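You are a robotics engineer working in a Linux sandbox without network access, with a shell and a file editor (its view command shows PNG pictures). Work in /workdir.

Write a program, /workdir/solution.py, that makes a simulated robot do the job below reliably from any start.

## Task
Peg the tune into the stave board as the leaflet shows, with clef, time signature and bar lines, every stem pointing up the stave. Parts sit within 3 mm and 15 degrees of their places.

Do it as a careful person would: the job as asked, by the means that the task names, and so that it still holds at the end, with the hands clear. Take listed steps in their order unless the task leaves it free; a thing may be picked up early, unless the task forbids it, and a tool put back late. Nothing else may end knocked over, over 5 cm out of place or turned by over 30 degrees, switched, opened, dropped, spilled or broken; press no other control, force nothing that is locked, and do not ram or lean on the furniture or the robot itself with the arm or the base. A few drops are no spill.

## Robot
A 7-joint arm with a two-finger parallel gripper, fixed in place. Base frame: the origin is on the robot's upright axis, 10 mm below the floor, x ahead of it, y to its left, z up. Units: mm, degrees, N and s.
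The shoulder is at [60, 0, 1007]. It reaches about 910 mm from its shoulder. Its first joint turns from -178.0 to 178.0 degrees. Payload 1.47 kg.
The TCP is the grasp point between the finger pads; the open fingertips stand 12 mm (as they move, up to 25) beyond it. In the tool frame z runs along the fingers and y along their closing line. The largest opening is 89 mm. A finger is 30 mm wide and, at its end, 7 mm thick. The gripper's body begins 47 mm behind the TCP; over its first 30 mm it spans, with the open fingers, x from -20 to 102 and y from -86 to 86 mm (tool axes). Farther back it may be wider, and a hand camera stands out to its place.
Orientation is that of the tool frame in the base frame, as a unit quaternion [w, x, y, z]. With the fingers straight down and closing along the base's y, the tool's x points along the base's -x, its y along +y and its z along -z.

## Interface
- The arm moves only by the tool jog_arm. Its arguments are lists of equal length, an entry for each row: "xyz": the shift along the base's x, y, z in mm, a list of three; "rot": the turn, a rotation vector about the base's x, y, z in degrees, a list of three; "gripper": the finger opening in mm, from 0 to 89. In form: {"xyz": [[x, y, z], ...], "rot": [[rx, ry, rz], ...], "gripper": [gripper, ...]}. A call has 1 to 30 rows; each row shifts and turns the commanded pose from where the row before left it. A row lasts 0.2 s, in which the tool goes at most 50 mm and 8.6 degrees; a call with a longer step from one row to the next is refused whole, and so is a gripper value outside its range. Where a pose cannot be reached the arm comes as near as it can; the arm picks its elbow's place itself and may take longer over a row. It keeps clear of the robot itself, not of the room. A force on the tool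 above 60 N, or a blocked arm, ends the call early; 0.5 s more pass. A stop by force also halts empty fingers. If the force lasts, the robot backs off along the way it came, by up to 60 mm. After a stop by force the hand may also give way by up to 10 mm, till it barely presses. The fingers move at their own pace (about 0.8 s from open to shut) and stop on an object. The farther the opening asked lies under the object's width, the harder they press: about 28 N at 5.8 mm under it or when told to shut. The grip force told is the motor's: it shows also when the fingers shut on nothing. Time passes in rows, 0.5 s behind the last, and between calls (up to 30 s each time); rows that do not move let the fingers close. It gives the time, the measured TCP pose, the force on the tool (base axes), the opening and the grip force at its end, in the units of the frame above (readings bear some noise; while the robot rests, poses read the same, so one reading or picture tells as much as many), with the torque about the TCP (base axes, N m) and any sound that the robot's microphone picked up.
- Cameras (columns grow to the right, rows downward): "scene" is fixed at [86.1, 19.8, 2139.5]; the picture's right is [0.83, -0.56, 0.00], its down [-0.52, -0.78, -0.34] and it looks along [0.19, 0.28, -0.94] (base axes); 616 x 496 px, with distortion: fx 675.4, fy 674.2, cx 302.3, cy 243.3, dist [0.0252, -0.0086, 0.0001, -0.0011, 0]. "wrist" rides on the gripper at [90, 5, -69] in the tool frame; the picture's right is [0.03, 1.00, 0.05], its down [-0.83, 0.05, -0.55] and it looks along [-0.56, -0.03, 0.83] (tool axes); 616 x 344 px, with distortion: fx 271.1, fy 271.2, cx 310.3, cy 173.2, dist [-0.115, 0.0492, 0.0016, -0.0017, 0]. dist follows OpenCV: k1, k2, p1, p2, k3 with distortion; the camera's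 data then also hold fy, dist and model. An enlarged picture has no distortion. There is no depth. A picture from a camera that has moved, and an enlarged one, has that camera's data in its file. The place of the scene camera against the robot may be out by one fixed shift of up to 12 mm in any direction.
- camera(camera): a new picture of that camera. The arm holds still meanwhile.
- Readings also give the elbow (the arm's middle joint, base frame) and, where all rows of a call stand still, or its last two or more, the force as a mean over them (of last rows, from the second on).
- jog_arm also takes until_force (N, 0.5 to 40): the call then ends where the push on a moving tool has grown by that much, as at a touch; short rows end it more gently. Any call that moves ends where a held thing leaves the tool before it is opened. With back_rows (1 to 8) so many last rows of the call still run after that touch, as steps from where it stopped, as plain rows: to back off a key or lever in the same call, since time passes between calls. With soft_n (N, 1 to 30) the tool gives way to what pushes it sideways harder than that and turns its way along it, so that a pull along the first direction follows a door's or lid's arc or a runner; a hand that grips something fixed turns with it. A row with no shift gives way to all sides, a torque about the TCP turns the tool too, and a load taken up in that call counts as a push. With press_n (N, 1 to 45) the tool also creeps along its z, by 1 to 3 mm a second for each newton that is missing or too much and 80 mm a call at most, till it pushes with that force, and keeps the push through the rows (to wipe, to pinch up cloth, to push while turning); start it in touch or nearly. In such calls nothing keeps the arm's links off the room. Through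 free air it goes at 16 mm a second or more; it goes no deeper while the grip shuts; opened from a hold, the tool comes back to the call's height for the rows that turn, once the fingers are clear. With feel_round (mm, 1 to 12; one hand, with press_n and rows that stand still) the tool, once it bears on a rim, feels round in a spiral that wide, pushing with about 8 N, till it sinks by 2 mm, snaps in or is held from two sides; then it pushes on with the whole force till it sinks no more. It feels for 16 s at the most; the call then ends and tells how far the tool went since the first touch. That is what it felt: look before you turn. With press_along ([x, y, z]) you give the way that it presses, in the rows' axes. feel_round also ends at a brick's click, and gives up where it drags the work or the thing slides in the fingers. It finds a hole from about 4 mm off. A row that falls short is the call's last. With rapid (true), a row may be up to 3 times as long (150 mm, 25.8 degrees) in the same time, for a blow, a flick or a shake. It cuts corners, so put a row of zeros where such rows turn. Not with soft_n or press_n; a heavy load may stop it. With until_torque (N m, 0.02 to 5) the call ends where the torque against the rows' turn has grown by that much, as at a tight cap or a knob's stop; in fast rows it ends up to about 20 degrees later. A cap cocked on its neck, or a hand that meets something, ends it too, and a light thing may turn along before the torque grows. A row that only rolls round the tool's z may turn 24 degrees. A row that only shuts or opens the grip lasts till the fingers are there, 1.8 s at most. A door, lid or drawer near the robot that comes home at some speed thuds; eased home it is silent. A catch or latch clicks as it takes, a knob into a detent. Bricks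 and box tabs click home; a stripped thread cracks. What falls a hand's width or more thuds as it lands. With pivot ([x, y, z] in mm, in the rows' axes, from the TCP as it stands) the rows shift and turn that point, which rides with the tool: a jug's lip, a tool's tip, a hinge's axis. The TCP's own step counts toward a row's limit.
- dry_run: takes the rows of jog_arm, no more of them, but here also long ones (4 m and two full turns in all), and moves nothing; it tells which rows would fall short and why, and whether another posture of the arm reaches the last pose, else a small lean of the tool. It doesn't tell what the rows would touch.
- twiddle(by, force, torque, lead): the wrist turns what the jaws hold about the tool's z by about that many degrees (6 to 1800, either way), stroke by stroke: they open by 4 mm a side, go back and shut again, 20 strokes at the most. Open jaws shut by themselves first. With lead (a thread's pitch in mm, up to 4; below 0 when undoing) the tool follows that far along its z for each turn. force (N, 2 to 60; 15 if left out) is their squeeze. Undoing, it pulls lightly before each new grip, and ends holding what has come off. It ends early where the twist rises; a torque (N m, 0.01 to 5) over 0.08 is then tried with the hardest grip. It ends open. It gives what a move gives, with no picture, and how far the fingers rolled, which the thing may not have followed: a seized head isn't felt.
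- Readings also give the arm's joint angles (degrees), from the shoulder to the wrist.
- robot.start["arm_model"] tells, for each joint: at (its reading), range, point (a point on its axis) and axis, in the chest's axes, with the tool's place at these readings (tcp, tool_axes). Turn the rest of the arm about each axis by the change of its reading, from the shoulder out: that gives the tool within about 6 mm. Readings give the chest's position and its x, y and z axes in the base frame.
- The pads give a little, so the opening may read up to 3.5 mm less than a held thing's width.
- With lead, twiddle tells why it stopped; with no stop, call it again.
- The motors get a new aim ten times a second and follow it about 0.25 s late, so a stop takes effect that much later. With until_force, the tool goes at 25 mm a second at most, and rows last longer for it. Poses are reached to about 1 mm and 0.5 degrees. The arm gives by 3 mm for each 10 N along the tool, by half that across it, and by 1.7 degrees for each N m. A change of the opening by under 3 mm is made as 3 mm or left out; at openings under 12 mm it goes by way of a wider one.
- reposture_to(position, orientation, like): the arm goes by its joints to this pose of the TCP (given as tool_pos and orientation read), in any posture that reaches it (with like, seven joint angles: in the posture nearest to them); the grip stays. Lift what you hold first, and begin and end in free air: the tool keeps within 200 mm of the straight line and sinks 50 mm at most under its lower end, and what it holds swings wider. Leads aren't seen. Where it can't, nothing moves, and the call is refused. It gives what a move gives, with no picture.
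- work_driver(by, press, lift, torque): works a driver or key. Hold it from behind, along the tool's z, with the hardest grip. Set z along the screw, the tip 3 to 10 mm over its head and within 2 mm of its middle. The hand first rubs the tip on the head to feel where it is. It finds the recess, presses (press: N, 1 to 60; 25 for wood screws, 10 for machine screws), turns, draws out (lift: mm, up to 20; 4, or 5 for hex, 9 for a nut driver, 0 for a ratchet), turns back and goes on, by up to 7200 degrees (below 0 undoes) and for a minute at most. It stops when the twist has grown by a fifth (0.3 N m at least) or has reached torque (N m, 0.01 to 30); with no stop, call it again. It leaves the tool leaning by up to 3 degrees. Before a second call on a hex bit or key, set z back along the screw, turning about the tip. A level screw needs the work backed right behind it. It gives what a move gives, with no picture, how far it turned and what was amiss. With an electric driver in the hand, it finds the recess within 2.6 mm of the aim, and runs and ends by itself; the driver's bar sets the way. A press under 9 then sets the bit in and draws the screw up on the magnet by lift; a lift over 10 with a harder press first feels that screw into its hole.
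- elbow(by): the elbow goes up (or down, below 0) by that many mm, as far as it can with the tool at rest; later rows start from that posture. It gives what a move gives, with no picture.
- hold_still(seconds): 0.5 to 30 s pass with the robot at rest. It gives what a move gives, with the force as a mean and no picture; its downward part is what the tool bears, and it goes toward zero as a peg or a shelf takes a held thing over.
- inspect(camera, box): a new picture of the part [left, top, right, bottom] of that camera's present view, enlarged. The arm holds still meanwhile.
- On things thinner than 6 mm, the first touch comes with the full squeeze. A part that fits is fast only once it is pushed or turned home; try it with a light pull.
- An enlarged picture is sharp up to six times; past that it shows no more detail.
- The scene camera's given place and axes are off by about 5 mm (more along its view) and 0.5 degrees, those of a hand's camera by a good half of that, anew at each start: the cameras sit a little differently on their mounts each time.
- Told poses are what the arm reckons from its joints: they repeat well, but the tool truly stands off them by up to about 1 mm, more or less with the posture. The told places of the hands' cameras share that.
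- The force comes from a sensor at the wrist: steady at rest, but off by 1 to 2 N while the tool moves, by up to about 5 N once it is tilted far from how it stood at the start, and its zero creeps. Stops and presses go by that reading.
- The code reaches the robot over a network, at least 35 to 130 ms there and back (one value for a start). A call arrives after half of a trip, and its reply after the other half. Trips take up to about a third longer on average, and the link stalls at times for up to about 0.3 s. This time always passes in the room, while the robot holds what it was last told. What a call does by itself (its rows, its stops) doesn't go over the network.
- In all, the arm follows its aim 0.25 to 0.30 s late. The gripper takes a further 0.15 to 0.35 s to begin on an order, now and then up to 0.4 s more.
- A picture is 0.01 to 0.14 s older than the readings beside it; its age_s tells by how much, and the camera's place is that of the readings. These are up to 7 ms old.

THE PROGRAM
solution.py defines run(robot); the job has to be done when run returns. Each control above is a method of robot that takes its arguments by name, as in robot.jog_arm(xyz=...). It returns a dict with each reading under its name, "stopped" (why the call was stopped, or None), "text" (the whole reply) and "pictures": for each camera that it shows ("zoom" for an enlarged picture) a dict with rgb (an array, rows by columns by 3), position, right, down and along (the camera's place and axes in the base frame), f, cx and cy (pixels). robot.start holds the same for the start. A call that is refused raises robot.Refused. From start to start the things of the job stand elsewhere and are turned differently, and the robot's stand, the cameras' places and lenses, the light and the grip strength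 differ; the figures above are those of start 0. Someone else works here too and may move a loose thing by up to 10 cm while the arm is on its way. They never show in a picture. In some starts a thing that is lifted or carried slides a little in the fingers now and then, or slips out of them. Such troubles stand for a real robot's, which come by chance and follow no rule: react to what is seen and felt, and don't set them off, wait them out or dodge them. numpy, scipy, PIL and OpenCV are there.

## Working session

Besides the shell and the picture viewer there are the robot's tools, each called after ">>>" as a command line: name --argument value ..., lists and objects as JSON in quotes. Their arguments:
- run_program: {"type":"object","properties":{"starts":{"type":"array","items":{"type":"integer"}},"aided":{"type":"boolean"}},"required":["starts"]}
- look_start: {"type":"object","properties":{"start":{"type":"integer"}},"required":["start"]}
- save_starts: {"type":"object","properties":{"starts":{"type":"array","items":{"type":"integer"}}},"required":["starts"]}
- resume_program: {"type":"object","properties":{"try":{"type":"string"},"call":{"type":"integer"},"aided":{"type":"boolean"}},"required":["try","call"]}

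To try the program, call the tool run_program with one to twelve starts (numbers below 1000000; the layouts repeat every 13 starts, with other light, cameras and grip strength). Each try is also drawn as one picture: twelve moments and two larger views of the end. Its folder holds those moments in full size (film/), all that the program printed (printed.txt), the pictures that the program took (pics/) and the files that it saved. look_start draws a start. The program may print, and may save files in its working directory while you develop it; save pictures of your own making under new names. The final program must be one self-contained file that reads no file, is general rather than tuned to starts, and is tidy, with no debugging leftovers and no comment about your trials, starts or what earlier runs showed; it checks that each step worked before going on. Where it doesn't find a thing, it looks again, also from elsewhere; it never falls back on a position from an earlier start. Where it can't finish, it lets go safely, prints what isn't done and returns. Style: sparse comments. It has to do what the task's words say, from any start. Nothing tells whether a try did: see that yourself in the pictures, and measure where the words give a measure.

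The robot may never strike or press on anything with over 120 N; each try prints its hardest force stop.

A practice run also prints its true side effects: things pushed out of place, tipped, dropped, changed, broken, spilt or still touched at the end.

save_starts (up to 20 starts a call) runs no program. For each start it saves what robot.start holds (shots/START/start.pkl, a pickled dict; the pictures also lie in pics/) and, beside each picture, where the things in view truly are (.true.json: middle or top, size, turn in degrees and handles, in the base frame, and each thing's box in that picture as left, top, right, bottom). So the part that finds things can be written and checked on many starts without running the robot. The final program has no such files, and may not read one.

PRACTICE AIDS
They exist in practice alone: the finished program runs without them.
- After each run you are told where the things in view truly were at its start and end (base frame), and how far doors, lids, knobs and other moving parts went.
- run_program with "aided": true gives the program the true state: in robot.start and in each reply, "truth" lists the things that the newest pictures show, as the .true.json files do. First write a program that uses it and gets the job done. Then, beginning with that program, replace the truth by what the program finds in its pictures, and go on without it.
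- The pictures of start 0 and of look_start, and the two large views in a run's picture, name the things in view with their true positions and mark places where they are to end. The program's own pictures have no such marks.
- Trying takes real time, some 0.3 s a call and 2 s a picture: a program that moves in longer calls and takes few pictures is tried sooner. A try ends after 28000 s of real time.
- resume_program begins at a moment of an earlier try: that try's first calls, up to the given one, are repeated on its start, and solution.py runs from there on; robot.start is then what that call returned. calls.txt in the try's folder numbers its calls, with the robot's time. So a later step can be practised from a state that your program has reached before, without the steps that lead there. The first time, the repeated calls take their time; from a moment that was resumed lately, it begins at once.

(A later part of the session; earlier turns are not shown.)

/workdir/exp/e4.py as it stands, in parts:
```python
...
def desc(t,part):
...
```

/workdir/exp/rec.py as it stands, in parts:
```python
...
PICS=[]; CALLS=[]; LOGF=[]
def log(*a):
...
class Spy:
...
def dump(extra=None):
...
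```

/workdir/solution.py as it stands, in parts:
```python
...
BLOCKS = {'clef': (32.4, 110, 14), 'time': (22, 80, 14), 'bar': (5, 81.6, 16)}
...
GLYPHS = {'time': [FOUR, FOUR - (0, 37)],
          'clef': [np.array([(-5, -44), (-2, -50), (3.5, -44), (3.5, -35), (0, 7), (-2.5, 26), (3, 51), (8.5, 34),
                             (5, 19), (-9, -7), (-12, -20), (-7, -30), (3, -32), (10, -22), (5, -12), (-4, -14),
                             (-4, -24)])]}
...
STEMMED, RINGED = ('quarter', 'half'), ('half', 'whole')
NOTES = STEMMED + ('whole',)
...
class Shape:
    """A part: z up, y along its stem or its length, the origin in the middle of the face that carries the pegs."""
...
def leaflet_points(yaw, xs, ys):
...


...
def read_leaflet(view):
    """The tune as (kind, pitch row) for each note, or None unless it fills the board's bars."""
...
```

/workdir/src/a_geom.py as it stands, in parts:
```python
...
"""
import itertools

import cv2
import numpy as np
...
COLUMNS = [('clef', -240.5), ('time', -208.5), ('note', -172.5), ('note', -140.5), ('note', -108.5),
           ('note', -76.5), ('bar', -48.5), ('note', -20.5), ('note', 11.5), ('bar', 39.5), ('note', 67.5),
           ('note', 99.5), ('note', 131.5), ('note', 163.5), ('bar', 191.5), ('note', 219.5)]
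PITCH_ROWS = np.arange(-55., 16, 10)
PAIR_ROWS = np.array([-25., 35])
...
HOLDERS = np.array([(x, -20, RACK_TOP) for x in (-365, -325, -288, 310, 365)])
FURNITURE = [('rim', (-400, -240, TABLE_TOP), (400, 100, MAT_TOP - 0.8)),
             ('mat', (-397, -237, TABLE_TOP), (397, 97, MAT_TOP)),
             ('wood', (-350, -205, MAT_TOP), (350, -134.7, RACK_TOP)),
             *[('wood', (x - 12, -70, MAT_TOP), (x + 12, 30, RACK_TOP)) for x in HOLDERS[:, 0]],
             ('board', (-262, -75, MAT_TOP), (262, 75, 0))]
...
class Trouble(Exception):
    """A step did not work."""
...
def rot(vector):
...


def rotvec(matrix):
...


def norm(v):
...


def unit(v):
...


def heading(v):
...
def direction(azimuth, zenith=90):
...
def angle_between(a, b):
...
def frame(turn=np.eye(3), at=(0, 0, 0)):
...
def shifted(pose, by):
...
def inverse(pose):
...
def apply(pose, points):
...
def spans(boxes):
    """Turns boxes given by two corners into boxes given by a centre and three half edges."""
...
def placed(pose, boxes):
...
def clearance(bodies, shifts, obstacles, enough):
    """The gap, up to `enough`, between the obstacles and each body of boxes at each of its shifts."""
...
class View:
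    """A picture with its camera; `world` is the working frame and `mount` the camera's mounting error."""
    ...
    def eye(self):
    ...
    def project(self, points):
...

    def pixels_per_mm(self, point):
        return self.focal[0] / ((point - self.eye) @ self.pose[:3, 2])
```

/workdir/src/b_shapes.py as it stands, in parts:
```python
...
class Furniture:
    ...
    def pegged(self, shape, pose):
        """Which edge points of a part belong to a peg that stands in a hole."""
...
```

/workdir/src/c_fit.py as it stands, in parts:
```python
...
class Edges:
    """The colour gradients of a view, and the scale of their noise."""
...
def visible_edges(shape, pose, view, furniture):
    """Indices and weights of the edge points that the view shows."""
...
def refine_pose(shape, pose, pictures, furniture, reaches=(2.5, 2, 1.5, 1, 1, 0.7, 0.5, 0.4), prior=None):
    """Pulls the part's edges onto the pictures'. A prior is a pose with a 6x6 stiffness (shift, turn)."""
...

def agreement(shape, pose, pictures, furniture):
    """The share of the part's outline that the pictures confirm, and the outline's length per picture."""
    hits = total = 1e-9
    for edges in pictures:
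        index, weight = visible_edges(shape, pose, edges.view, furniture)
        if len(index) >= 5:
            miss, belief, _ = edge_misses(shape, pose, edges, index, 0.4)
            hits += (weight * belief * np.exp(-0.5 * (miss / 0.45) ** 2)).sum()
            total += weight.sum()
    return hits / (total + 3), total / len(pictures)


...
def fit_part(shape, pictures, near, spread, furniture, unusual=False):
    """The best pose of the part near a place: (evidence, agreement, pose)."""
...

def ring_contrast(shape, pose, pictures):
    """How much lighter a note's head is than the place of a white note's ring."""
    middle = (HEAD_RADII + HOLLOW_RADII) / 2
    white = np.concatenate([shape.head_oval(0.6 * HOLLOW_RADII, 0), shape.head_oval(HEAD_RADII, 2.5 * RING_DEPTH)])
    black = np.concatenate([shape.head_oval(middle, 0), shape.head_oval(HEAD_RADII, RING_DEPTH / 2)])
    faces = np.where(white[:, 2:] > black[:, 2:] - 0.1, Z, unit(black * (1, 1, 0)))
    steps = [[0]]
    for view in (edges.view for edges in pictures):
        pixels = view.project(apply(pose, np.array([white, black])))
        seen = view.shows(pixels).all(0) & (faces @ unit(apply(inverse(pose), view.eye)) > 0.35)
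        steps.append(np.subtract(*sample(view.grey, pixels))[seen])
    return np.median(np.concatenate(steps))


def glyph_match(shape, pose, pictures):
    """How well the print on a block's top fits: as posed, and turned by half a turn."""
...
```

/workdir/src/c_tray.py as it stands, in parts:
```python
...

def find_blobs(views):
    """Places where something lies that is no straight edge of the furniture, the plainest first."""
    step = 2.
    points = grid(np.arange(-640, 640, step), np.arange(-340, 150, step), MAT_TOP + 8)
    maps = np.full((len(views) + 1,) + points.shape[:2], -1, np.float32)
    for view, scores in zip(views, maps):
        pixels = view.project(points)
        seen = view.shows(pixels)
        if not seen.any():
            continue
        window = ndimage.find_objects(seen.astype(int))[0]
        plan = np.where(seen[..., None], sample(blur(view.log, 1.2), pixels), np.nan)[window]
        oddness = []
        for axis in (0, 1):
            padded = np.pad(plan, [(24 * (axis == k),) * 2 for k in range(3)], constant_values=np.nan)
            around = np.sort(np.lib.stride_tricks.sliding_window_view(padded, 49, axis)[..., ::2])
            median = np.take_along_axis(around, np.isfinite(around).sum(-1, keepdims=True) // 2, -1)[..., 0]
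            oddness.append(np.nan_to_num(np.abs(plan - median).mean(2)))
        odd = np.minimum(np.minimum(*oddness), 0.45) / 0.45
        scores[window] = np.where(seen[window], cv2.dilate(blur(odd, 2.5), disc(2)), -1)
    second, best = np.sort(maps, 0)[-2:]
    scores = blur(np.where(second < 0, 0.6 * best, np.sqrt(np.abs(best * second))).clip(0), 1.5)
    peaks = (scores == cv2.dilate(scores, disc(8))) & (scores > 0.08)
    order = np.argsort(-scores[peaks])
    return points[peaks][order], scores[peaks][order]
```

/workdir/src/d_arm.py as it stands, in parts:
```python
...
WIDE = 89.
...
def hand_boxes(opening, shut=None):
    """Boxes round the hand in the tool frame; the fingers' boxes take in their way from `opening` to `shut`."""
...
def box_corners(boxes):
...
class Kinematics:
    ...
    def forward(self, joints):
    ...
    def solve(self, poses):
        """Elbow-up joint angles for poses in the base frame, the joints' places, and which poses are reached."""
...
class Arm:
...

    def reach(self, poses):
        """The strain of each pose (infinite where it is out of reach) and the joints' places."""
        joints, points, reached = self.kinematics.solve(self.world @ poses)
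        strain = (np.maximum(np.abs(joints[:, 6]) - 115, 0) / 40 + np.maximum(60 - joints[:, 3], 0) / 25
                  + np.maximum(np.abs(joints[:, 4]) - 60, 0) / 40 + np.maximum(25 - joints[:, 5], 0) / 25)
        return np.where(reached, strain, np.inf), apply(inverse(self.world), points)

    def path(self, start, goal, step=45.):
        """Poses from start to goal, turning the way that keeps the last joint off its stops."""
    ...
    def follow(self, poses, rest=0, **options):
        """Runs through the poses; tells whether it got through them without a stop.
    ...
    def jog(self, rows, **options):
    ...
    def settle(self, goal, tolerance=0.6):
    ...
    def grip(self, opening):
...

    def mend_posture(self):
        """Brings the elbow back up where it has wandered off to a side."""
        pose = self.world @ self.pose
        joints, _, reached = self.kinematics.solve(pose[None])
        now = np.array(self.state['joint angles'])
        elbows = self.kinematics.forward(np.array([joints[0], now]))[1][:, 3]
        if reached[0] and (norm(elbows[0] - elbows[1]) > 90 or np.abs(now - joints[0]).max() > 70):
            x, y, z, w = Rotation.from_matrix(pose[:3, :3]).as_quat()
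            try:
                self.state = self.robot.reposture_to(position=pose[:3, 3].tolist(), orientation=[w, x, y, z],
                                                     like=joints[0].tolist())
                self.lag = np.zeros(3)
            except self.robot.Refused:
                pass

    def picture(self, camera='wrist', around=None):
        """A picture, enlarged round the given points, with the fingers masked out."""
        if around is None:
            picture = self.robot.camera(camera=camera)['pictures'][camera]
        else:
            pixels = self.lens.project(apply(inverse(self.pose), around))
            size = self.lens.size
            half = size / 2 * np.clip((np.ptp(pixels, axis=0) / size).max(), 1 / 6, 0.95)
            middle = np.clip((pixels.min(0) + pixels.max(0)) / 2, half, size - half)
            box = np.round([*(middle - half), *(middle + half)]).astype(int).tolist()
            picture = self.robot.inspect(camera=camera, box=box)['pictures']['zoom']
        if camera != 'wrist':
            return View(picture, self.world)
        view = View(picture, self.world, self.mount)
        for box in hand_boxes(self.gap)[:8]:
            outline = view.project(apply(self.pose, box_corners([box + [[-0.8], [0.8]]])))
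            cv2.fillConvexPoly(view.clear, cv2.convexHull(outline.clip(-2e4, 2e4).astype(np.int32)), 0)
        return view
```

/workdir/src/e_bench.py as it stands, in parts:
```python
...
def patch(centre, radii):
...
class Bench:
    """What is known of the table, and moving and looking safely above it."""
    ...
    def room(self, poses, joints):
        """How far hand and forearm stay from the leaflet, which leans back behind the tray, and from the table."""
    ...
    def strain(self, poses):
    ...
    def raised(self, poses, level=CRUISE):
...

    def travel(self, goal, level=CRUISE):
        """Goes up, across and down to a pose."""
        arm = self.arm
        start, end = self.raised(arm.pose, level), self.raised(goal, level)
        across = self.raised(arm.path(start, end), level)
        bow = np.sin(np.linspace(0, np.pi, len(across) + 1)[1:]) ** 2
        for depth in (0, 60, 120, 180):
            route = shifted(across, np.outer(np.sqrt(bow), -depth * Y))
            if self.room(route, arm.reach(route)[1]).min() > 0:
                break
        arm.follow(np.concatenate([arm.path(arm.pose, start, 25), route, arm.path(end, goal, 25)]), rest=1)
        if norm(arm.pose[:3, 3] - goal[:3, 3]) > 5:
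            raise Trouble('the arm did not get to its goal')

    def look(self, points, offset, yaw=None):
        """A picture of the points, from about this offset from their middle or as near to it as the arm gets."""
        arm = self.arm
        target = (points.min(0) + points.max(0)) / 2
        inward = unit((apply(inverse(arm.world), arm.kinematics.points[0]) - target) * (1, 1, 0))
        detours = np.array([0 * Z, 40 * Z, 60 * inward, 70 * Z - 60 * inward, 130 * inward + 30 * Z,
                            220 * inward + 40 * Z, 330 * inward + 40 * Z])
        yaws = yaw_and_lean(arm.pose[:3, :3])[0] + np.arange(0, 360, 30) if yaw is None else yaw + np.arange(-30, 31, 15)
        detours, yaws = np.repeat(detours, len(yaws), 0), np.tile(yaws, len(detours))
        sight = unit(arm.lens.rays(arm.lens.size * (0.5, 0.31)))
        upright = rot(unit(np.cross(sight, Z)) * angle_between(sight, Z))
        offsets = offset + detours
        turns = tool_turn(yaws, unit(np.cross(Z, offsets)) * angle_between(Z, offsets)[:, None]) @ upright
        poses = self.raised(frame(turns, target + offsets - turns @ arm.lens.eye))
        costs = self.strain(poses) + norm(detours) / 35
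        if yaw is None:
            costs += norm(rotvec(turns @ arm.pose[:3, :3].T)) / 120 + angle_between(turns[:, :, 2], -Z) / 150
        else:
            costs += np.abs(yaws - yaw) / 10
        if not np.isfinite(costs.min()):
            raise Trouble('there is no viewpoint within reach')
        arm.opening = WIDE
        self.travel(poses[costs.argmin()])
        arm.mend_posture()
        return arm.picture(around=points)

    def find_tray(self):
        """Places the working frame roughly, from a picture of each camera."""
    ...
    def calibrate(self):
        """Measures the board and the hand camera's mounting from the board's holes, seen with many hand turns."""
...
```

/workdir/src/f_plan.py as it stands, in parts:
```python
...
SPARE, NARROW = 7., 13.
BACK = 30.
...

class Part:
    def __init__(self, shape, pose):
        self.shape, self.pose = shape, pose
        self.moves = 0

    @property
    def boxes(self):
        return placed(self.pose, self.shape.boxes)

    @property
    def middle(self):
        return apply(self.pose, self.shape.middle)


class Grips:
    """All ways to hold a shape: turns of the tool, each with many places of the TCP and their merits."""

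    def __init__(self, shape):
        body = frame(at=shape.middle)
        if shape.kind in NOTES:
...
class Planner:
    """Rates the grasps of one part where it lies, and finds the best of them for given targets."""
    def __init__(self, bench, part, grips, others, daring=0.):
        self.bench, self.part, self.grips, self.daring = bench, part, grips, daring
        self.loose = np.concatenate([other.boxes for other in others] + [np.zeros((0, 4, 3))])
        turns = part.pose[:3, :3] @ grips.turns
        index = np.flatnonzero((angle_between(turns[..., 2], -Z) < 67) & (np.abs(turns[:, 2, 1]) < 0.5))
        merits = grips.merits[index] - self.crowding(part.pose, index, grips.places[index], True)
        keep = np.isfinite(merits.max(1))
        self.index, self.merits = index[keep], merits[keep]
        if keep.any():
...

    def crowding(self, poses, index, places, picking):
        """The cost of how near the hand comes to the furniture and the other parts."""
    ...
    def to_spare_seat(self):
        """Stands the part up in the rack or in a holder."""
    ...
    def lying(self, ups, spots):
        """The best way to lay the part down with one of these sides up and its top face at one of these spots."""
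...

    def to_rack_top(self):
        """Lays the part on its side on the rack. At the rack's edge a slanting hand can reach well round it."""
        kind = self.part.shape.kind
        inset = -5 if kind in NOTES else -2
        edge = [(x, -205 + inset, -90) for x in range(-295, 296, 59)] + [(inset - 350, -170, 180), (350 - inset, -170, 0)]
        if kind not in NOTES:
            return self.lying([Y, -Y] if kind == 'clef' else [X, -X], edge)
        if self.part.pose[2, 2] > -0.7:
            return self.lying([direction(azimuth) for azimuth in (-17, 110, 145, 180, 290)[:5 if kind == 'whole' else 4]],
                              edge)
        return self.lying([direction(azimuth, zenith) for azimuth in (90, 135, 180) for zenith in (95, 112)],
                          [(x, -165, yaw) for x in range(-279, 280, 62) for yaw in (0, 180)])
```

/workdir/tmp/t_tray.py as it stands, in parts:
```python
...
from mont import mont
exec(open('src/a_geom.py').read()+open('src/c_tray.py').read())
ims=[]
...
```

View /workdir/tmp/m1.png

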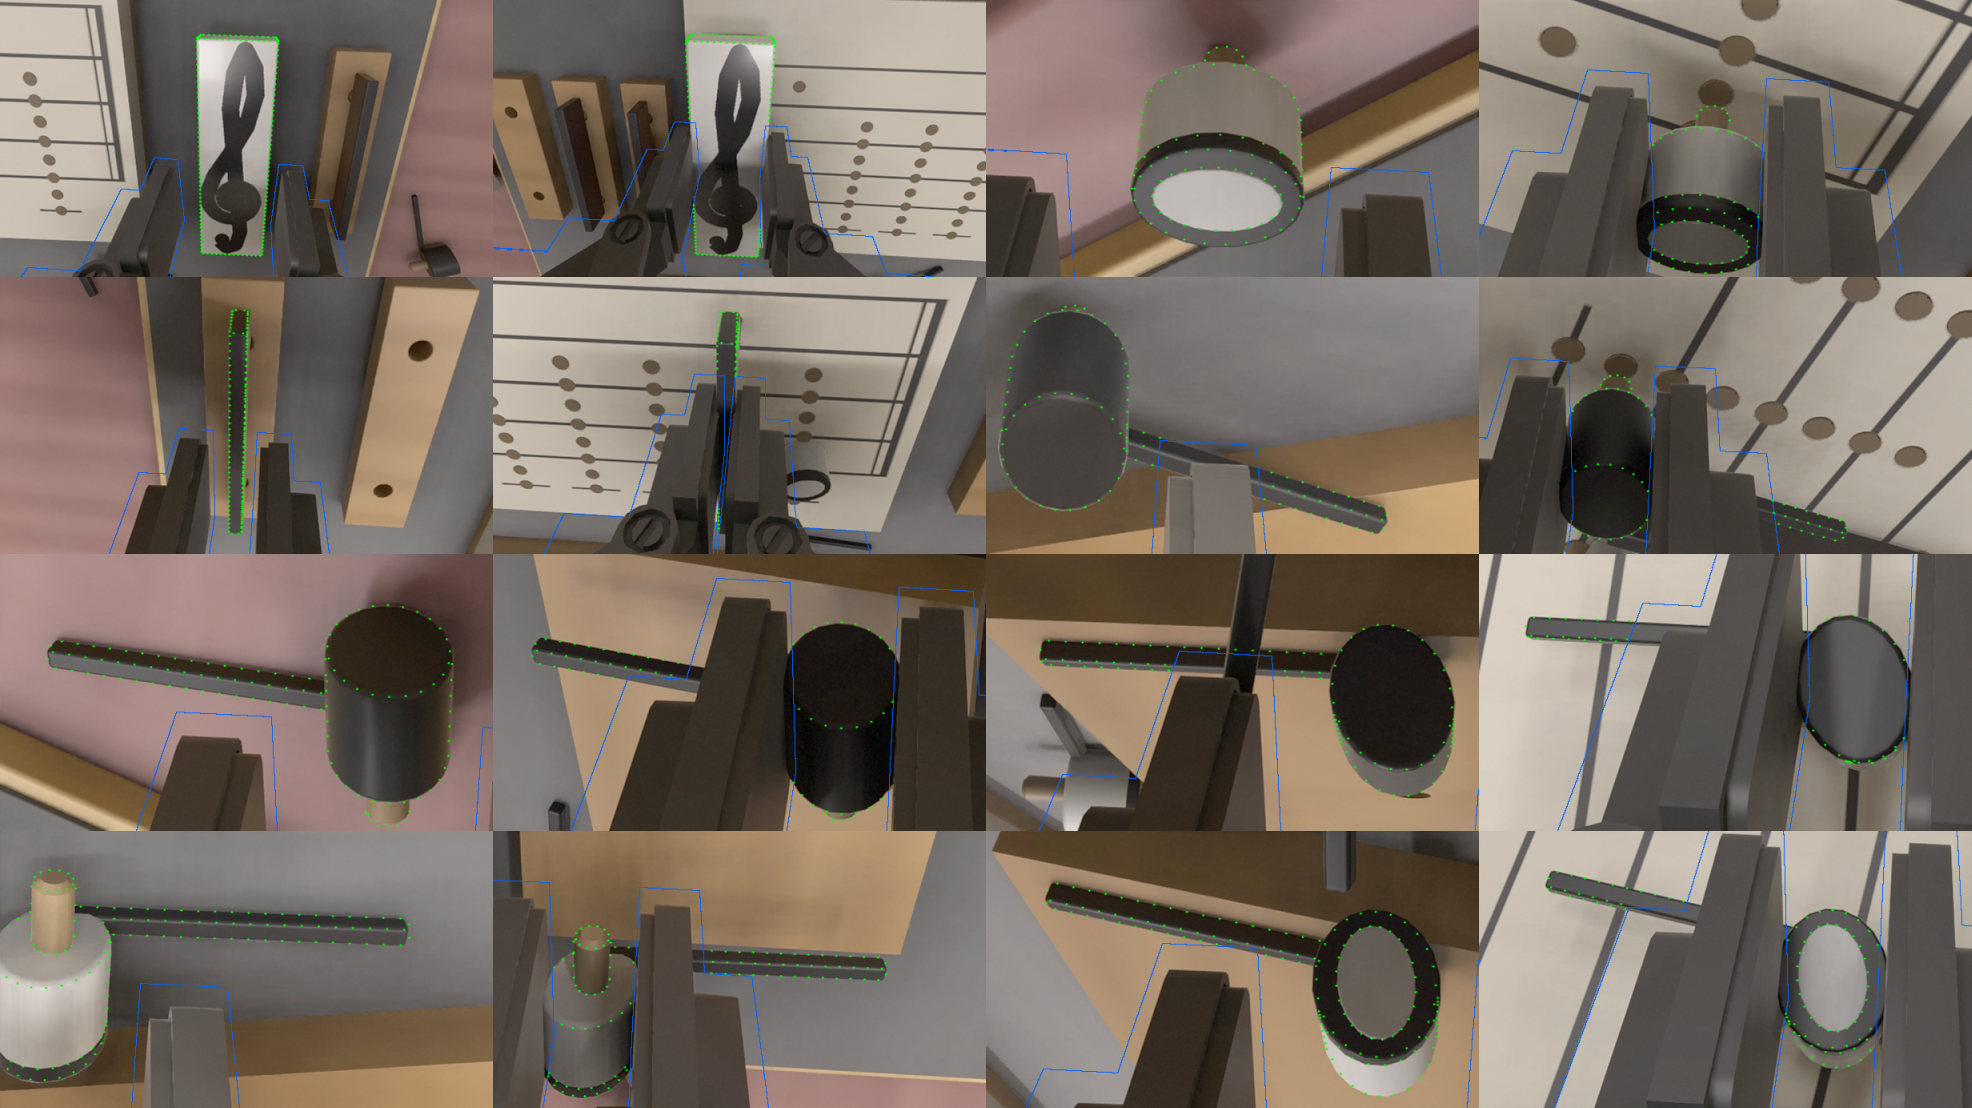

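```bash
cd /workdir && python3 - <<'EOF'
import re
def sub(path, old, new):
    s=open(path).read(); assert s.count(old)==1,(path,old,s.count(old)); open(path,'w').write(s.replace(old,new))

sub('src/a_geom.py','import itertools\n','import itertools\nfrom collections import Counter\n')
sub('src/a_geom.py','''    def pixels_per_mm(self, point):
        return self.focal[0] / ((point - self.eye) @ self.pose[:3, 2])
''','''    def without(self, bodies):
        """A copy of the view in which convex bodies, given by their corners, are masked out."""
        view = copy.copy(self)
        view.clear = self.clear.copy()
        for corners in bodies:
            if ((corners - self.eye) @ self.pose[:3, 2]).min() > 1:
                outline = cv2.convexHull(self.project(corners).clip(-2e4, 2e4).astype(np.int32))
                cv2.fillConvexPoly(view.clear, outline, 0)
        return view
''')
sub('src/a_geom.py','import itertools\n','import copy\nimport itertools\n')

sub('src/d_arm.py','''        view = View(picture, self.world, self.mount)
        for box in hand_boxes(self.gap)[:8]:
            outline = view.project(apply(self.pose, box_corners([box + [[-0.8], [0.8]]])))
            cv2.fillConvexPoly(view.clear, cv2.convexHull(outline.clip(-2e4, 2e4).astype(np.int32)), 0)
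        return view
''','''        fingers = [apply(self.pose, box_corners([box + [[-0.8], [0.8]]])) for box in hand_boxes(self.gap)[:8]]
        return View(picture, self.world, self.mount).without(fingers)
''')
s=open('src/d_arm.py').read()
a=s.index('    def mend_posture'); b=s.index('    def picture')
s=s[:a]+'''    def lift_elbow(self):
        wanted = self.kinematics.solve(self.world @ self.pose[None])[1][0, 3]
        now = self.kinematics.forward(np.array([self.state['joint angles']]))[1][0, 3]
        if wanted[2] - now[2] > 25:
            with contextlib.suppress(self.robot.Refused):
                self.state = self.robot.elbow(by=float(wanted[2] - now[2]))

    def swing(self, goal):
        """Goes by the joints to a pose, ending with the elbow up."""
        pose = self.world @ goal
        x, y, z, w = Rotation.from_matrix(pose[:3, :3]).as_quat()
        with contextlib.suppress(self.robot.Refused):
            self.state = self.robot.reposture_to(position=pose[:3, 3].tolist(), orientation=[w, x, y, z],
                                                 like=self.kinematics.solve(pose[None])[0][0].tolist())
            self.lag = np.zeros(3)

'''+s[b:]
s=s.replace('''    def reach(self, poses):''','''    def miss(self, goal):
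        """How far the hand is from a pose, at the fingertips or 100 mm behind them."""
        marks = np.array([25 * Z, 25 * Z + 30 * X, -75 * Z])
        return norm(apply(self.pose, marks) - apply(goal, marks)).max()

    def reach(self, poses):''')
open('src/d_arm.py','w').write(s)
sub('src/a_geom.py','import copy\n','import contextlib\nimport copy\n')

s=open('src/e_bench.py').read()
a=s.index('    def travel'); b=s.index('    def look')
s=s[:a]+'''    def check_hold(self):
        arm = self.arm
        if len(self.cargo) and arm.gap < arm.opening + 1.2:
            raise Trouble('the part has left the fingers')

    def travel(self, goal):
        """Goes up, across and down to a pose."""
        arm = self.arm
        start, end = self.raised(arm.pose), self.raised(goal)
        across = self.raised(arm.path(start, end))
        bow = np.sin(np.linspace(0, np.pi, len(across) + 1)[1:]).clip(0)
        for depth in (0, 60, 120, 180):
            route = shifted(across, np.outer(bow, -depth * Y))
            if self.room(route, arm.reach(route)[1]).min() > 0:
                break
        arm.follow(np.concatenate([arm.path(arm.pose, start, 25), route]), rest=1)
        self.check_hold()
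        if arm.miss(end) > 6:
            arm.move(self.raised(arm.pose, 130))
            arm.swing(self.raised(arm.pose, 130))
            arm.move(self.raised(goal, 130))
            arm.move(end, rest=1)
        arm.lift_elbow()
        if arm.miss(end) < 6 and end[2, 3] > goal[2, 3]:
            arm.move(goal, 10, until_force=8)
        self.check_hold()
        if arm.miss(goal) > 6:
            raise Trouble('the arm did not get to its goal')

'''+s[b:]
s=s.replace("        arm.mend_posture()\n","")
open('src/e_bench.py','w').write(s)

sub('src/c_tray.py','def find_blobs(views):','def find_blobs(views, scale):')
sub('src/c_tray.py','''MAT_TOP + 8)
''','''MAT_TOP + 8)
    points[(np.abs(points) < np.array(FURNITURE[-1][2]) * scale)[..., :2].all(-1), 2] = 7
''')

sub('src/c_fit.py','''def ring_contrast(''','''def track_part(shape, guesses, view, furniture):
    """The part's pose in one picture, near the first guess or else near one of the others: (agreement, pose)."""
    pictures, results = [Edges(view)], []
    for guess in guesses:
        pose = refine_pose(shape, guess, pictures, furniture, prior=(guess, np.diag([0.3] * 3 + [100] * 3)))
        share, length = agreement(shape, pose, pictures, furniture)
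        results.append(((share - 0.45) * length, share, pose))
        if results[0][1] > 0.68:
            break
    return max(results, key=lambda result: result[0])[1:]


def ring_contrast(''')

# planner: staging by groups, part pinned under another
s=open('src/f_plan.py').read()
a=s.index('class Part:'); b=s.index('class Grips')
s=s[:a]+s[b:]
a=s.index('    def to_rack_top')
s=s[:a]+'''    def to_rack_top(self):
        """Ways to lay the part on its side on the rack. At the rack's edge a slanting hand can reach well round it."""
        kind = self.part.shape.kind
        if kind in NOTES and self.part.pose[2, 2] < -0.7:
            yield self.lying([direction(azimuth, zenith) for azimuth in (90, 135, 180) for zenith in (95, 112)],
                             [(x, -165, yaw) for x in range(-279, 280, 62) for yaw in (0, 180)])
            return
        if kind in NOTES:
            overhang, ups = 5, [direction(azimuth) for azimuth in (-17, 110, 145, 180, 290)[:4 + (kind == 'whole')]]
        else:
            overhang, ups = 2, [Y, -Y] if kind == 'clef' else [X, -X]
        side = 1 if self.part.middle[0] > 0 else -1
        for sign in (side, -side):
            yield self.lying(ups, [(sign * (350 + overhang), y, 90 - 90 * sign) for y in (-190, -170, -150)])
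        yield self.lying(ups, [(x, -205 - overhang, -90) for x in range(-295, 296, 59)])
'''
s=s.replace('''        merits = grips.merits[index] - self.crowding(part.pose, index, grips.places[index], True)
''','''        merits = grips.merits[index] - self.crowding(part.pose, index, grips.places[index], True)
        merits -= 3 * (clearance(part.boxes[None], np.outer(range(6, 50, 4), Z)[None], self.loose, 0).min() < -1)
''')
s=s.replace("self.loose = np.concatenate([other.boxes for other in others] + [np.zeros((0, 4, 3))])","self.loose = all_boxes(others)")
open('src/g_plan.py','w').write(s)
import os; os.remove('src/f_plan.py')
EOF
sed -i 's/\[(sign \* (350 + overhang), y, 90 - 90 \* sign) for y in (-190, -170, -150)\]/[(sign * (350 + overhang), -170, 90 - 90 * sign)]/' src/g_plan.py
cat > src/f_stock.py <<'EOF'


# ---------------------------------------------------------------- keeping track of the parts

CONVINCING = {'quarter': 0.56, 'half': 0.6, 'whole': 0.62, 'clef': 0.66, 'time': 0.66, 'bar': 0.64}


class Part:
    def __init__(self, shape, pose, moves=0):
        self.shape, self.pose, self.moves = shape, pose, moves

    @property
    def boxes(self):
        return placed(self.pose, self.shape.boxes)

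    @property
    def middle(self):
        return apply(self.pose, self.shape.middle)

    @property
    def hulls(self):
        return [apply(self.pose, solid.vertices + np.sign(solid.vertices - solid.vertices.mean(0)))
                for solid in self.shape.solids]

    def gap_to(self, others):
        return clearance(self.boxes[None], np.zeros((1, 1, 3)), all_boxes(others), 30)[0, 0]


def all_boxes(parts):
    return np.concatenate([part.boxes for part in parts] + [np.zeros((0, 4, 3))])


class Stock:
    """The parts that have been found, and the search for the others."""

    def __init__(self, bench, kinds):
        self.bench, self.wanted, self.parts = bench, Counter(kinds), []
        self.shapes = {kind: Shape(kind, bench.scale) for kind in CONVINCING}

    @property
    def missing(self):
        return self.wanted - Counter(part.shape.kind for part in self.parts)

    def others(self, part):
        return [other for other in self.parts if other is not part]

    def unexplained(self, view):
        return view.without([hull for part in self.parts for hull in part.hulls])

    def circle(self, near, first=90):
        """Close views of a place from three sides."""
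        views = []
        for azimuth in first + np.array([0, 120, 240, 60, 180]):
            if len(views) < 3:
                with contextlib.suppress(Trouble):
                    views.append(self.bench.look(patch(near, 62), 230 * direction(azimuth, 27)))
        return views

    def recognise(self, views, near, kinds, spread, unusual):
        """The part that explains the views best, and by how much its fit is better than needed."""
        pictures, fits = [Edges(self.unexplained(view)) for view in views], {}
        for kind in kinds if len(views) > 1 else ():
            shape = self.shapes[kind]
            evidence, share, pose = fit_part(shape, pictures, near, spread if kind in NOTES else 34,
                                             self.bench.furniture, unusual)
            if kind in NOTES and (ring_contrast(shape, pose, pictures) > 0.4) != (kind in RINGED):
                continue
            if kind in GLYPHS and np.argmax(glyph_match(shape, pose, pictures)):
                pose = pose @ frame(rot(180 * Z))
            if evidence > 3:
                fits[kind] = share - CONVINCING[kind], Part(shape, pose)
        if 'half' in fits and 'whole' in fits and norm(fits['half'][1].middle - fits['whole'][1].middle) < 8:
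            stem = agreement(self.shapes['half'], fits['half'][1].pose, pictures, self.bench.furniture, 1)[0]
            del fits['whole' if stem > 0.4 else 'half']
        return max(fits.values(), key=lambda fit: fit[0], default=(-1, None))

    def examine(self, near, kinds, spread=14, unusual=False):
        """Looks at a place, and again from elsewhere if in doubt; notes and returns the part that lies there."""
        views = self.circle(near)
        margin, part = self.recognise(views, near, kinds, spread, False)
        if margin < 0.05 and (unusual or margin > -0.1):
            margin, part = max((margin, part), self.recognise(views, near, kinds, spread, True), key=lambda f: f[0])
        if margin > -0.1 and (margin < 0.05 or norm(part.middle - near) > 22):
            near, views = part.middle, self.circle(part.middle, 30)
            margin, part = max((self.recognise(views, near, kinds, 10, odd) for odd in (False, True)),
                               key=lambda fit: fit[0])
        if margin < 0:
            return None
        self.parts = [other for other in self.parts
                      if other.shape is not part.shape or norm(other.middle - part.middle) > 10] + [part]
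        return part

    def relocate(self, part):
        """Measures a part anew, and forgets it if it is no longer near its place."""
        self.parts.remove(part)
        kinds = NOTES if part.shape.kind in NOTES else [part.shape.kind]
        found = self.examine(np.minimum(part.middle, (np.inf, np.inf, 8)), kinds, 24, True)
        if found and found.shape is part.shape:
            found.moves = part.moves

    def search(self, near=None, thorough=False):
        """Surveys the table, or the stretch of it round a place, and examines what lies about."""
        scale, views = self.bench.scale, []
        columns = (-540, -370, -190, 0, 190, 370, 540) if thorough else (-450, -290, -100, 100, 290, 450)
        for row, y in enumerate((60, -90, -230) if thorough else (5, -185)):
            for x in columns[::(-1) ** row]:
                if near is None or abs(x - near[0]) < 280:
                    with contextlib.suppress(Trouble):
                        views.append(self.bench.look(patch((x, y, -20), (215, 115)), 340 * Z - 0.15 * x * X, 90))
        if set(self.missing) & set(BLOCKS):
            for holder in HOLDERS * scale:
                if all(norm(part.middle - holder) > 20 for part in self.parts):
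                    self.examine(holder + 4 * Z, BLOCKS)
        for least, spread in ((0.4, 14), (0.2 if thorough else 0.3, 24)):
            places, scores = find_blobs([self.unexplained(view) for view in views], scale)
            scores -= 0.15 * (places[:, 1] < -275 * scale)
            for index in np.argsort(-scores)[:min((scores > least).sum(), 12 + 2 * sum(self.missing.values()))]:
                spot = spans([[places[index] - (1, 1, 12), places[index] + (1, 1, 12)]])
                if self.missing and clearance(spot[None], np.zeros((1, 1, 3)), all_boxes(self.parts), 3) > 2:
                    self.examine(places[index], NOTES + tuple(set(self.missing) & set(BLOCKS)), spread, spread > 14)
EOF
cat > src/h_hand.py <<'EOF'


# ---------------------------------------------------------------- moving one part

class Errand:
    """Takes a part to its target, checking each step. Keeps the part's pose up to date."""

    def __init__(self, bench, part, transfer):
        self.bench, self.arm, self.part, self.transfer = bench, bench.arm, part, transfer
        self.opening = min(max(transfer.width + SPARE, NARROW), WIDE)
        self.origin, self.held = part.pose, None

    def run(self):
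        try:
            self.take()
            self.bring(self.transfer.target)
            self.lower()
        except Trouble:
            self.put_back()
            raise
        finally:
            self.let_go()
        if not self.see([self.transfer.target]):
            raise Trouble('the part is not where it was put')

    def see(self, guesses):
        """Updates the part's pose from one picture; tells whether it was seen."""
        shape = self.part.shape
        surroundings = apply(guesses[0], shape.vertices + 9 * unit(shape.vertices - shape.vertices.mean(0)))
        share, pose = track_part(shape, guesses, self.arm.picture(around=surroundings), self.bench.furniture)
        self.part.pose = pose if share > 0.58 else guesses[0]
        return share > 0.58

    def see_in_hand(self):
        """Measures how the part lies between the fingers, where it may have slid or turned."""
        self.bench.check_hold()
        pads = self.arm.pose @ frame(at=apply(self.held, self.part.shape.middle).clip(-20, 20))
        slides = [frame(rot(turn * Y), (x, 0, z)) for turn in (0, -15, 15, -35, 35)
                  for x in (0, -5, 5) for z in (0, -5, 5)]
        seen = self.see(pads @ np.array(slides) @ inverse(pads) @ self.arm.pose @ self.held)
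        self.hold(inverse(self.arm.pose) @ self.part.pose)
        return seen

    def hold(self, held):
        self.held, self.bench.cargo = held, apply(held, self.part.shape.vertices)

    def take(self):
        arm, part, transfer = self.arm, self.part, self.transfer
        tool, corners = part.pose @ transfer.grip, part.shape.vertices
        contact = apply(transfer.grip, 20 * Z)
        arm.opening = self.opening
        self.bench.travel(tool @ frame(at=-BACK * Z))
        if not self.see([part.pose]) or norm(apply(part.pose, corners) - apply(self.origin, corners)).max() > 4:
            raise Trouble('the part has moved')
        tool = shifted(tool, 0.7 * (apply(part.pose, contact) - apply(self.origin, contact)))
        if arm.move(tool @ frame(at=-3 * Z), 5, until_force=4):
            arm.settle(tool)
        if arm.miss(tool) > 3:
            raise Trouble('the fingers met something')
        arm.grip(transfer.width - 6)
        if not max(transfer.width - 3.5, 1.2) < arm.gap < transfer.width + 3:
            raise Trouble('the fingers did not shut on the part')
        held = inverse(arm.pose) @ part.pose
        self.hold(shifted(held, -apply(held, contact) * Y))
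        arm.move(shifted(arm.pose, 16 * Z), 4, until_force=25)
        self.bench.check_hold()

    def aim(self, target):
        """The tool's pose that puts the held part on a target. Slight turns in the fingers are left as they are."""
        shape = self.part.shape
        goal = target @ inverse(self.held)
        if norm(rotvec(self.held[:3, :3] @ self.transfer.grip[:3, :3])) < (5 if shape.kind in NOTES else 0):
            goal = target @ self.transfer.grip
        key = -shape.peg_length * Z if self.transfer.seated else shape.middle
        return shifted(goal, apply(target, key) - apply(goal @ self.held, key))

    def bring(self, target):
        self.bench.travel(shifted(self.aim(target), 24 * Z))

    def lower(self):
        """Sets the part down, or leads its pegs into their holes."""
        arm, transfer, shape = self.arm, self.transfer, self.part.shape
        for attempt in range(3):
            self.see_in_hand()
            goal = self.aim(transfer.target)
            if angle_between(goal[:3, 2], -Z) > 70 or not np.isfinite(self.bench.strain(goal[None])[0]):
                raise Trouble('the part has turned in the fingers')
            above = shifted(goal, (shape.peg_length + 3) * Z)
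            arm.move(shifted(above, 6 * Z), 8, until_force=8)
            arm.settle(above, 0.6 if transfer.seated else 1.5)
            end = shifted(goal, (transfer.short - transfer.seated) * Z)
            for force in (6, 11, 11) if transfer.seated else (3,):
                if arm.move(end, 1.5, until_force=force) or arm.pose[2, 3] < end[2, 3] + 3:
                    break
                self.bench.check_hold()
            if attempt and not self.has_entered(goal):
                arm.jog([([0, 0, 0], [0, 0, 0])] * 3, press_n=8, press_along=[0, 0, -1], feel_round=4)
            self.bench.check_hold()
            if self.has_entered(goal):
                return
            arm.move(shifted(goal, 20 * Z), 5)
        raise Trouble('the peg did not find its hole')

    def has_entered(self, goal):
        height = self.arm.pose[2, 3] - goal[2, 3]
        return height < max(self.part.shape.peg_length - 3.5, self.transfer.short + 0.7) or not self.transfer.seated

    def put_back(self):
        if self.held is not None:
            with contextlib.suppress(Trouble):
                self.bench.check_hold()
                self.bench.travel(shifted(self.origin @ self.transfer.grip, 24 * Z))
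                self.arm.move(self.origin @ self.transfer.grip, 2, until_force=3)

    def let_go(self):
        arm = self.arm
        if self.held is not None:
            self.part.pose = arm.pose @ self.held
        self.held, self.bench.cargo = None, np.zeros((0, 3))
        arm.grip(self.opening)
        arm.move(arm.pose @ frame(at=-BACK * Z), 10, rest=1)
EOF
cat > src/i_job.py <<'EOF'


# ---------------------------------------------------------------- the job

NAMES = {'quarter': 'quarter note', 'half': 'half note', 'whole': 'whole note', 'clef': 'clef',
         'time': 'time signature', 'bar': 'bar line'}
GOOD, PASSABLE = 4.5, 1.


class Slot:
    """A part's place in the board."""

    def __init__(self, number, kind, place):
        self.name, self.kind = f'the {NAMES[kind]} in column {number}', kind
        self.poses = frame(rot(np.outer((0, 180) if kind in ('whole', 'bar') else (0,), Z)), place)

    def holds(self, part):
        turns = norm(rotvec(self.poses[:, :3, :3] @ part.pose[:3, :3].T))
        pose, centre = self.poses[turns.argmin()], np.ptp(part.shape.vertices, axis=0) / 2 + part.shape.vertices.min(0)
        off = max(norm(apply(pose, point) - apply(part.pose, point)) for point in (0 * Z, centre))
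        return part.shape.kind == self.kind and turns.min() < 8 and off < 2


class Job:
    def __init__(self, robot):
        self.bench = Bench(robot)
        self.slots, self.stock, self.grips = [], None, {}

    @property
    def open_slots(self):
        return [slot for slot in self.slots if not any(slot.holds(part) for part in self.stock.parts)]

    def is_placed(self, part):
        return any(slot.holds(part) for slot in self.slots)

    def read_tune(self):
        """Reads the leaflet from several places, till two readings agree."""
        corners, readings = leaflet_points(0, (-290, 290), (0, 300)).reshape(-1, 3), []
        for offset in ((0, -290, 340), (90, -300, 290), (-90, -260, 380), (0, -350, 250), (140, -250, 350),
                       (-140, -330, 300), (0, -220, 400)):
            with contextlib.suppress(Trouble):
                tune = read_leaflet(self.bench.look(corners, np.array(offset), 90))
                if tune and tune in readings:
                    return tune
                readings.append(tune)
        raise Trouble('the leaflet could not be read')

    def prepare(self):
        bench = self.bench
        bench.find_tray()
        bench.calibrate()
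        notes, slots = iter(self.read_tune()), []
        for number, (kind, x) in enumerate(COLUMNS, 1):
            kind, row = next(notes) if kind == 'note' else (kind, None)
            y = PAIR_ROWS.mean() if row is None else PITCH_ROWS[row]
            slots.append(Slot(number, kind, np.array([x, y, 0]) * bench.scale))
        # From the right, so that a slanting hand has room; the clef needs the room of the time signature.
        self.slots, self.stock = slots[:1:-1] + slots[:2], Stock(bench, [slot.kind for slot in slots])
        self.grips = {kind: Grips(shape) for kind, shape in self.stock.shapes.items()}
        self.stock.search()

    def route(self, part, slot, others, daring, detours=True):
        """The next transfer that takes a part towards a slot, and the merit of the worst step on that way."""
        planner = Planner(self.bench, part, self.grips[slot.kind], others, daring)
        direct = planner.best(slot.poses, np.zeros(len(slot.poses)), True)
        best = direct.merit, direct
        standing = part.pose[2, 2] > 0.97 and self.bench.furniture.pegged(part.shape, part.pose).any()
        if best[0] < GOOD and not (standing and best[0] > PASSABLE):
            spare = planner.to_spare_seat()
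            best = max(best, (spare.merit - 1.5 - 4 * standing, spare), key=lambda option: option[0])
        for detour in planner.to_rack_top() if detours and best[0] < GOOD - 1 else ():
            if np.isfinite(detour.merit):
                onward = self.route(Part(part.shape, detour.target), slot, others, 0, False)[0]
                floor = PASSABLE + 2 if part.pose[2, 2] < -0.7 else 0
                merit = min(detour.merit + 2, max(onward, floor)) - 1 - 0.3 * part.moves
                best = max(best, (merit, detour), key=lambda option: option[0])
            if best[0] > GOOD:
                break
        return best

    def choose(self):
        """The part to move next, and its transfer."""
        stock = self.stock
        free = sorted((part for part in stock.parts if not self.is_placed(part) and part.moves < 12),
                      key=lambda part: (part.moves > 4, -part.moves, -part.middle[0]))
        for daring, least in ((0, PASSABLE), (2, -3), (8, -30)):
            tried = set()
            for slot in self.open_slots:
                best = least, None, None
                for part in free:
                    others = stock.others(part)
                    if part.shape.kind == slot.kind and part not in tried and best[0] < GOOD - 1.5 * (part.moves == 0):
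                        if Part(part.shape, slot.poses[0]).gap_to(others) > 0.5:
                            tried.add(part)
                            best = max(best, (*self.route(part, slot, others, daring), part), key=lambda o: o[0])
                if best[1]:
                    return best[2], best[1]
        return None, None

    def move(self, part, transfer):
        part.moves += 1
        lacking = self.stock.missing
        try:
            Errand(self.bench, part, transfer).run()
            if part.shape.kind not in GLYPHS and (self.is_placed(part) or transfer.target[2, 3] != 0):
                return
        except Trouble as trouble:
            print(f'Looking at the {NAMES[part.shape.kind]} again: {trouble}.')
        self.stock.relocate(part)
        if self.stock.missing - lacking:
            self.stock.search(part.middle)

    def review(self):
        """Measures all parts in the board once more."""
        stock, furniture = self.stock, self.bench.furniture
        unchecked = sorted(filter(self.is_placed, stock.parts), key=lambda part: part.middle[0])
        while unchecked:
            group = [part for part in unchecked if part.middle[0] < unchecked[0].middle[0] + 70]
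            unchecked = unchecked[len(group):]
            centre = np.mean([apply(part.pose, part.shape.points).mean(0) for part in group], 0)
            pictures = [Edges(view) for view in stock.circle(centre)]
            for part in group if pictures else ():
                part.pose = refine_pose(part.shape, part.pose, pictures, furniture)
                share = agreement(part.shape, part.pose, pictures, furniture)[0]
                if share < CONVINCING[part.shape.kind] or not self.is_placed(part):
                    stock.relocate(part)

    def work(self):
        searches = 0
        for _ in range(90):
            part, transfer = self.choose()
            if part:
                self.move(part, transfer)
            elif not self.open_slots:
                self.review()
                if not self.open_slots:
                    return
            elif self.stock.missing and searches < 4:
                self.stock.search(thorough=searches % 2 == 0)
                searches += 1
            else:
                break
        raise Trouble('a part is missing or out of reach')

    def withdraw(self):
        arm = self.bench.arm
        arm.move(self.bench.raised(arm.pose, 150))


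def run(robot):
    job = Job(robot)
    for _ in range(3):
        try:
            job.prepare()
            job.work()
            print('The tune is pegged in.')
            break
        except (Trouble, robot.Refused) as trouble:
            print(f'Interrupted: {trouble}.')
        finally:
            job.withdraw()
    else:
        print('Not done:', ', '.join(slot.name for slot in job.open_slots) or 'the whole tune')
EOF
python3 - <<'EOF'
def sub(path, old, new):
    s=open(path).read(); assert s.count(old)==1,(path,old,s.count(old)); open(path,'w').write(s.replace(old,new))
sub('/workdir/src/c_fit.py','''def agreement(shape, pose, pictures, furniture):
    """The share of the part's outline that the pictures confirm, and the outline's length per picture."""
    hits = total = 1e-9
    for edges in pictures:
        index, weight = visible_edges(shape, pose, edges.view, furniture)
''','''def agreement(shape, pose, pictures, furniture, solid=None):
    """The share of the outline (of one solid, if given) that the pictures confirm, and its length per picture."""
    hits = total = 1e-9
    for edges in pictures:
        index, weight = visible_edges(shape, pose, edges.view, furniture)
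        weight = weight * (solid is None or shape.owner[index] == solid)
''')
EOF
cat > exp/dbg.py <<'EOF'

# ======== development instrumentation
SPY=[]
def pdesc(p):
    if p is None: return 'None'
    return '%s(%.0f,%.0f,%.0f) t%.0f y%.0f u%.0f'%(p.shape.kind[:2],*p.middle,angle_between(p.pose[:3,2],Z),heading(p.pose[:3,0]) if p.pose[2,2]>.5 else heading(p.pose[:3,2]),heading(p.pose[2,:3]))
def terr(p):
    spy=SPY[0]
    if p is None or not spy.truth: return ''
    W=spy.bench.arm.world; c=apply(p.pose,(p.shape.vertices.min(0)+p.shape.vertices.max(0))/2)
    ts=[(apply(inverse(W),np.array(t['centre']))-c,t) for t in spy.truth if t['name'] in KIND]
    if not ts: return ' T:none'
    d,t=min(ts,key=lambda e:norm(e[0])); dt=t['tilt']-angle_between(p.pose[:3,2],Z)
    bad=KIND[t['name']]!=p.shape.kind or norm(d)>2.2 or abs(dt)>5
    return ' !!T:%s %s dt%.0f'%(KIND[t['name']][:2],d.round(1),dt) if bad else ' ok'
def hook(cls,name,after=None,before=None):
    f=getattr(cls,name)
    def g(self,*a,**k):
        spy=SPY[0]; old=spy.tag; spy.tag=name; t0=time.process_time(); n0=spy.n
        ctx=before(self,*a,**k) if before else None
        try: r=f(self,*a,**k)
        except Trouble as e:
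            if not getattr(e,'told',0): log('  TROUBLE',name,'#%d'%spy.n,e); e.told=1
            raise
        finally: spy.tag=old
        if after: after(self,r,ctx,time.process_time()-t0,*a,**k)
        return r
    setattr(cls,name,g)
hook(Bench,'calibrate',lambda b,r,c,t:log('fine',b.arm.world[:3,3],heading(b.arm.world[:3,0]).round(1),round(b.scale,4),b.arm.mount[:3,3],b.arm.state['time_s']))
hook(Bench,'travel')
hook(Job,'read_tune',lambda j,r,c,t:log('tune',' '.join(k[0]+str(x) for k,x in r)))
RECS=[]
hook(Stock,'recognise',lambda s,r,c,t,*a:RECS.append('%s%+.2f'%(r[1].shape.kind[:2] if r[1] else '-',r[0])))
def _ex(s,r,c,t,near,*a,**k):
    log(' exam #%d'%SPY[0].n,near.round().astype(int),' '.join(RECS),'->',pdesc(r)+terr(r),'%.0fs'%t); RECS.clear()
    if r is not None: PICS[-1]['fit']=(r.shape.kind,r.pose)
hook(Stock,'examine',_ex)
hook(Stock,'search',lambda s,r,c,t,*a,**k:log('searched',a,k,'missing',dict(s.missing),'t',s.bench.arm.state['time_s']))
STATES=[]
def _ch(j,r,c,t):
    STATES.append((SPY[0].n,j.bench.arm.world,j.bench.arm.mount,j.bench.scale,[(p.shape.kind,p.pose,p.moves) for p in j.stock.parts],[(s.kind,s.poses[0,:3,3]) for s in j.slots]))
    log('CHOOSE #%d t%.0f open%d'%(SPY[0].n,j.bench.arm.state['time_s'],len(j.open_slots)),pdesc(r[0]),r[0] and 'mv%d '%r[0].moves+('SEAT ' if r[1].seated else 'LAY ')+desc(r[1],r[0]),'%.0fs'%t)
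hook(Job,'choose',_ch)
_track=track_part; LAST=[0]
def track_part(shape,guesses,view,furniture):
    r=_track(shape,guesses,view,furniture); LAST[0]=r[0]; PICS[-1]['fit']=(shape.kind,r[1]); PICS[-1]['guess']=guesses[0]; return r
def _see(e,r,c,t,guesses):
    R=e.arm.pose[:3,:3] if e.held is not None else np.eye(3)
    log('  see%s #%d %.2f'%('H' if e.held is not None else ' ',SPY[0].n,LAST[0]),((e.part.middle-apply(guesses[0],e.part.shape.middle))@R).round(1),(rotvec(e.part.pose[:3,:3]@guesses[0][:3,:3].T)@R).round().astype(int),'gap',e.arm.gap,terr(e.part))
hook(Errand,'see',_see)
hook(Errand,'take'); hook(Errand,'run')
hook(Errand,'lower',lambda e,r,c,t:log('  low h%.1f'%(e.arm.pose[2,3]-e.aim(e.transfer.target)[2,3]),'F',e.arm.force.round(1)))
def _rev(j,r,c,t):
    log('REVIEW open',[s.name for s in j.open_slots])
hook(Job,'review',_rev)
_init=Job.__init__; JOB=[]
def _jinit(self,robot):
    _init(self,robot); robot.bench=self.bench; JOB.append(self)
Job.__init__=_jinit
_print=print
def print(*a,**k):
    _print(*a,**k) if 'file' in k else log('PRINT',*a)
_run=run
def run(robot):
    spy=Spy(robot); SPY.append(spy); t0=time.time()
    try: _run(spy)
    except Exception: traceback.print_exc(); log(traceback.format_exc())
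    finally:
        j=JOB[0]; log('END calls',spy.n,'pics',len(PICS),'t',j.bench.arm.state['time_s'],'cpu %.0f real %.0f'%(time.process_time(),time.time()-t0))
        dump(dict(states=STATES,world=j.bench.arm.world,scale=j.bench.scale,slots=[(s.kind,s.poses[0,:3,3]) for s in j.slots]))
EOF
cat src/*.py exp/rec.py exp/dbg.py > solution.py && python3 -c "import solution" && echo ok; df -h /workdir | tail -1; du -sh runs
```

```text
ok
/dev/vda        252G  2.2G   79G   3% /
797M	runs
```

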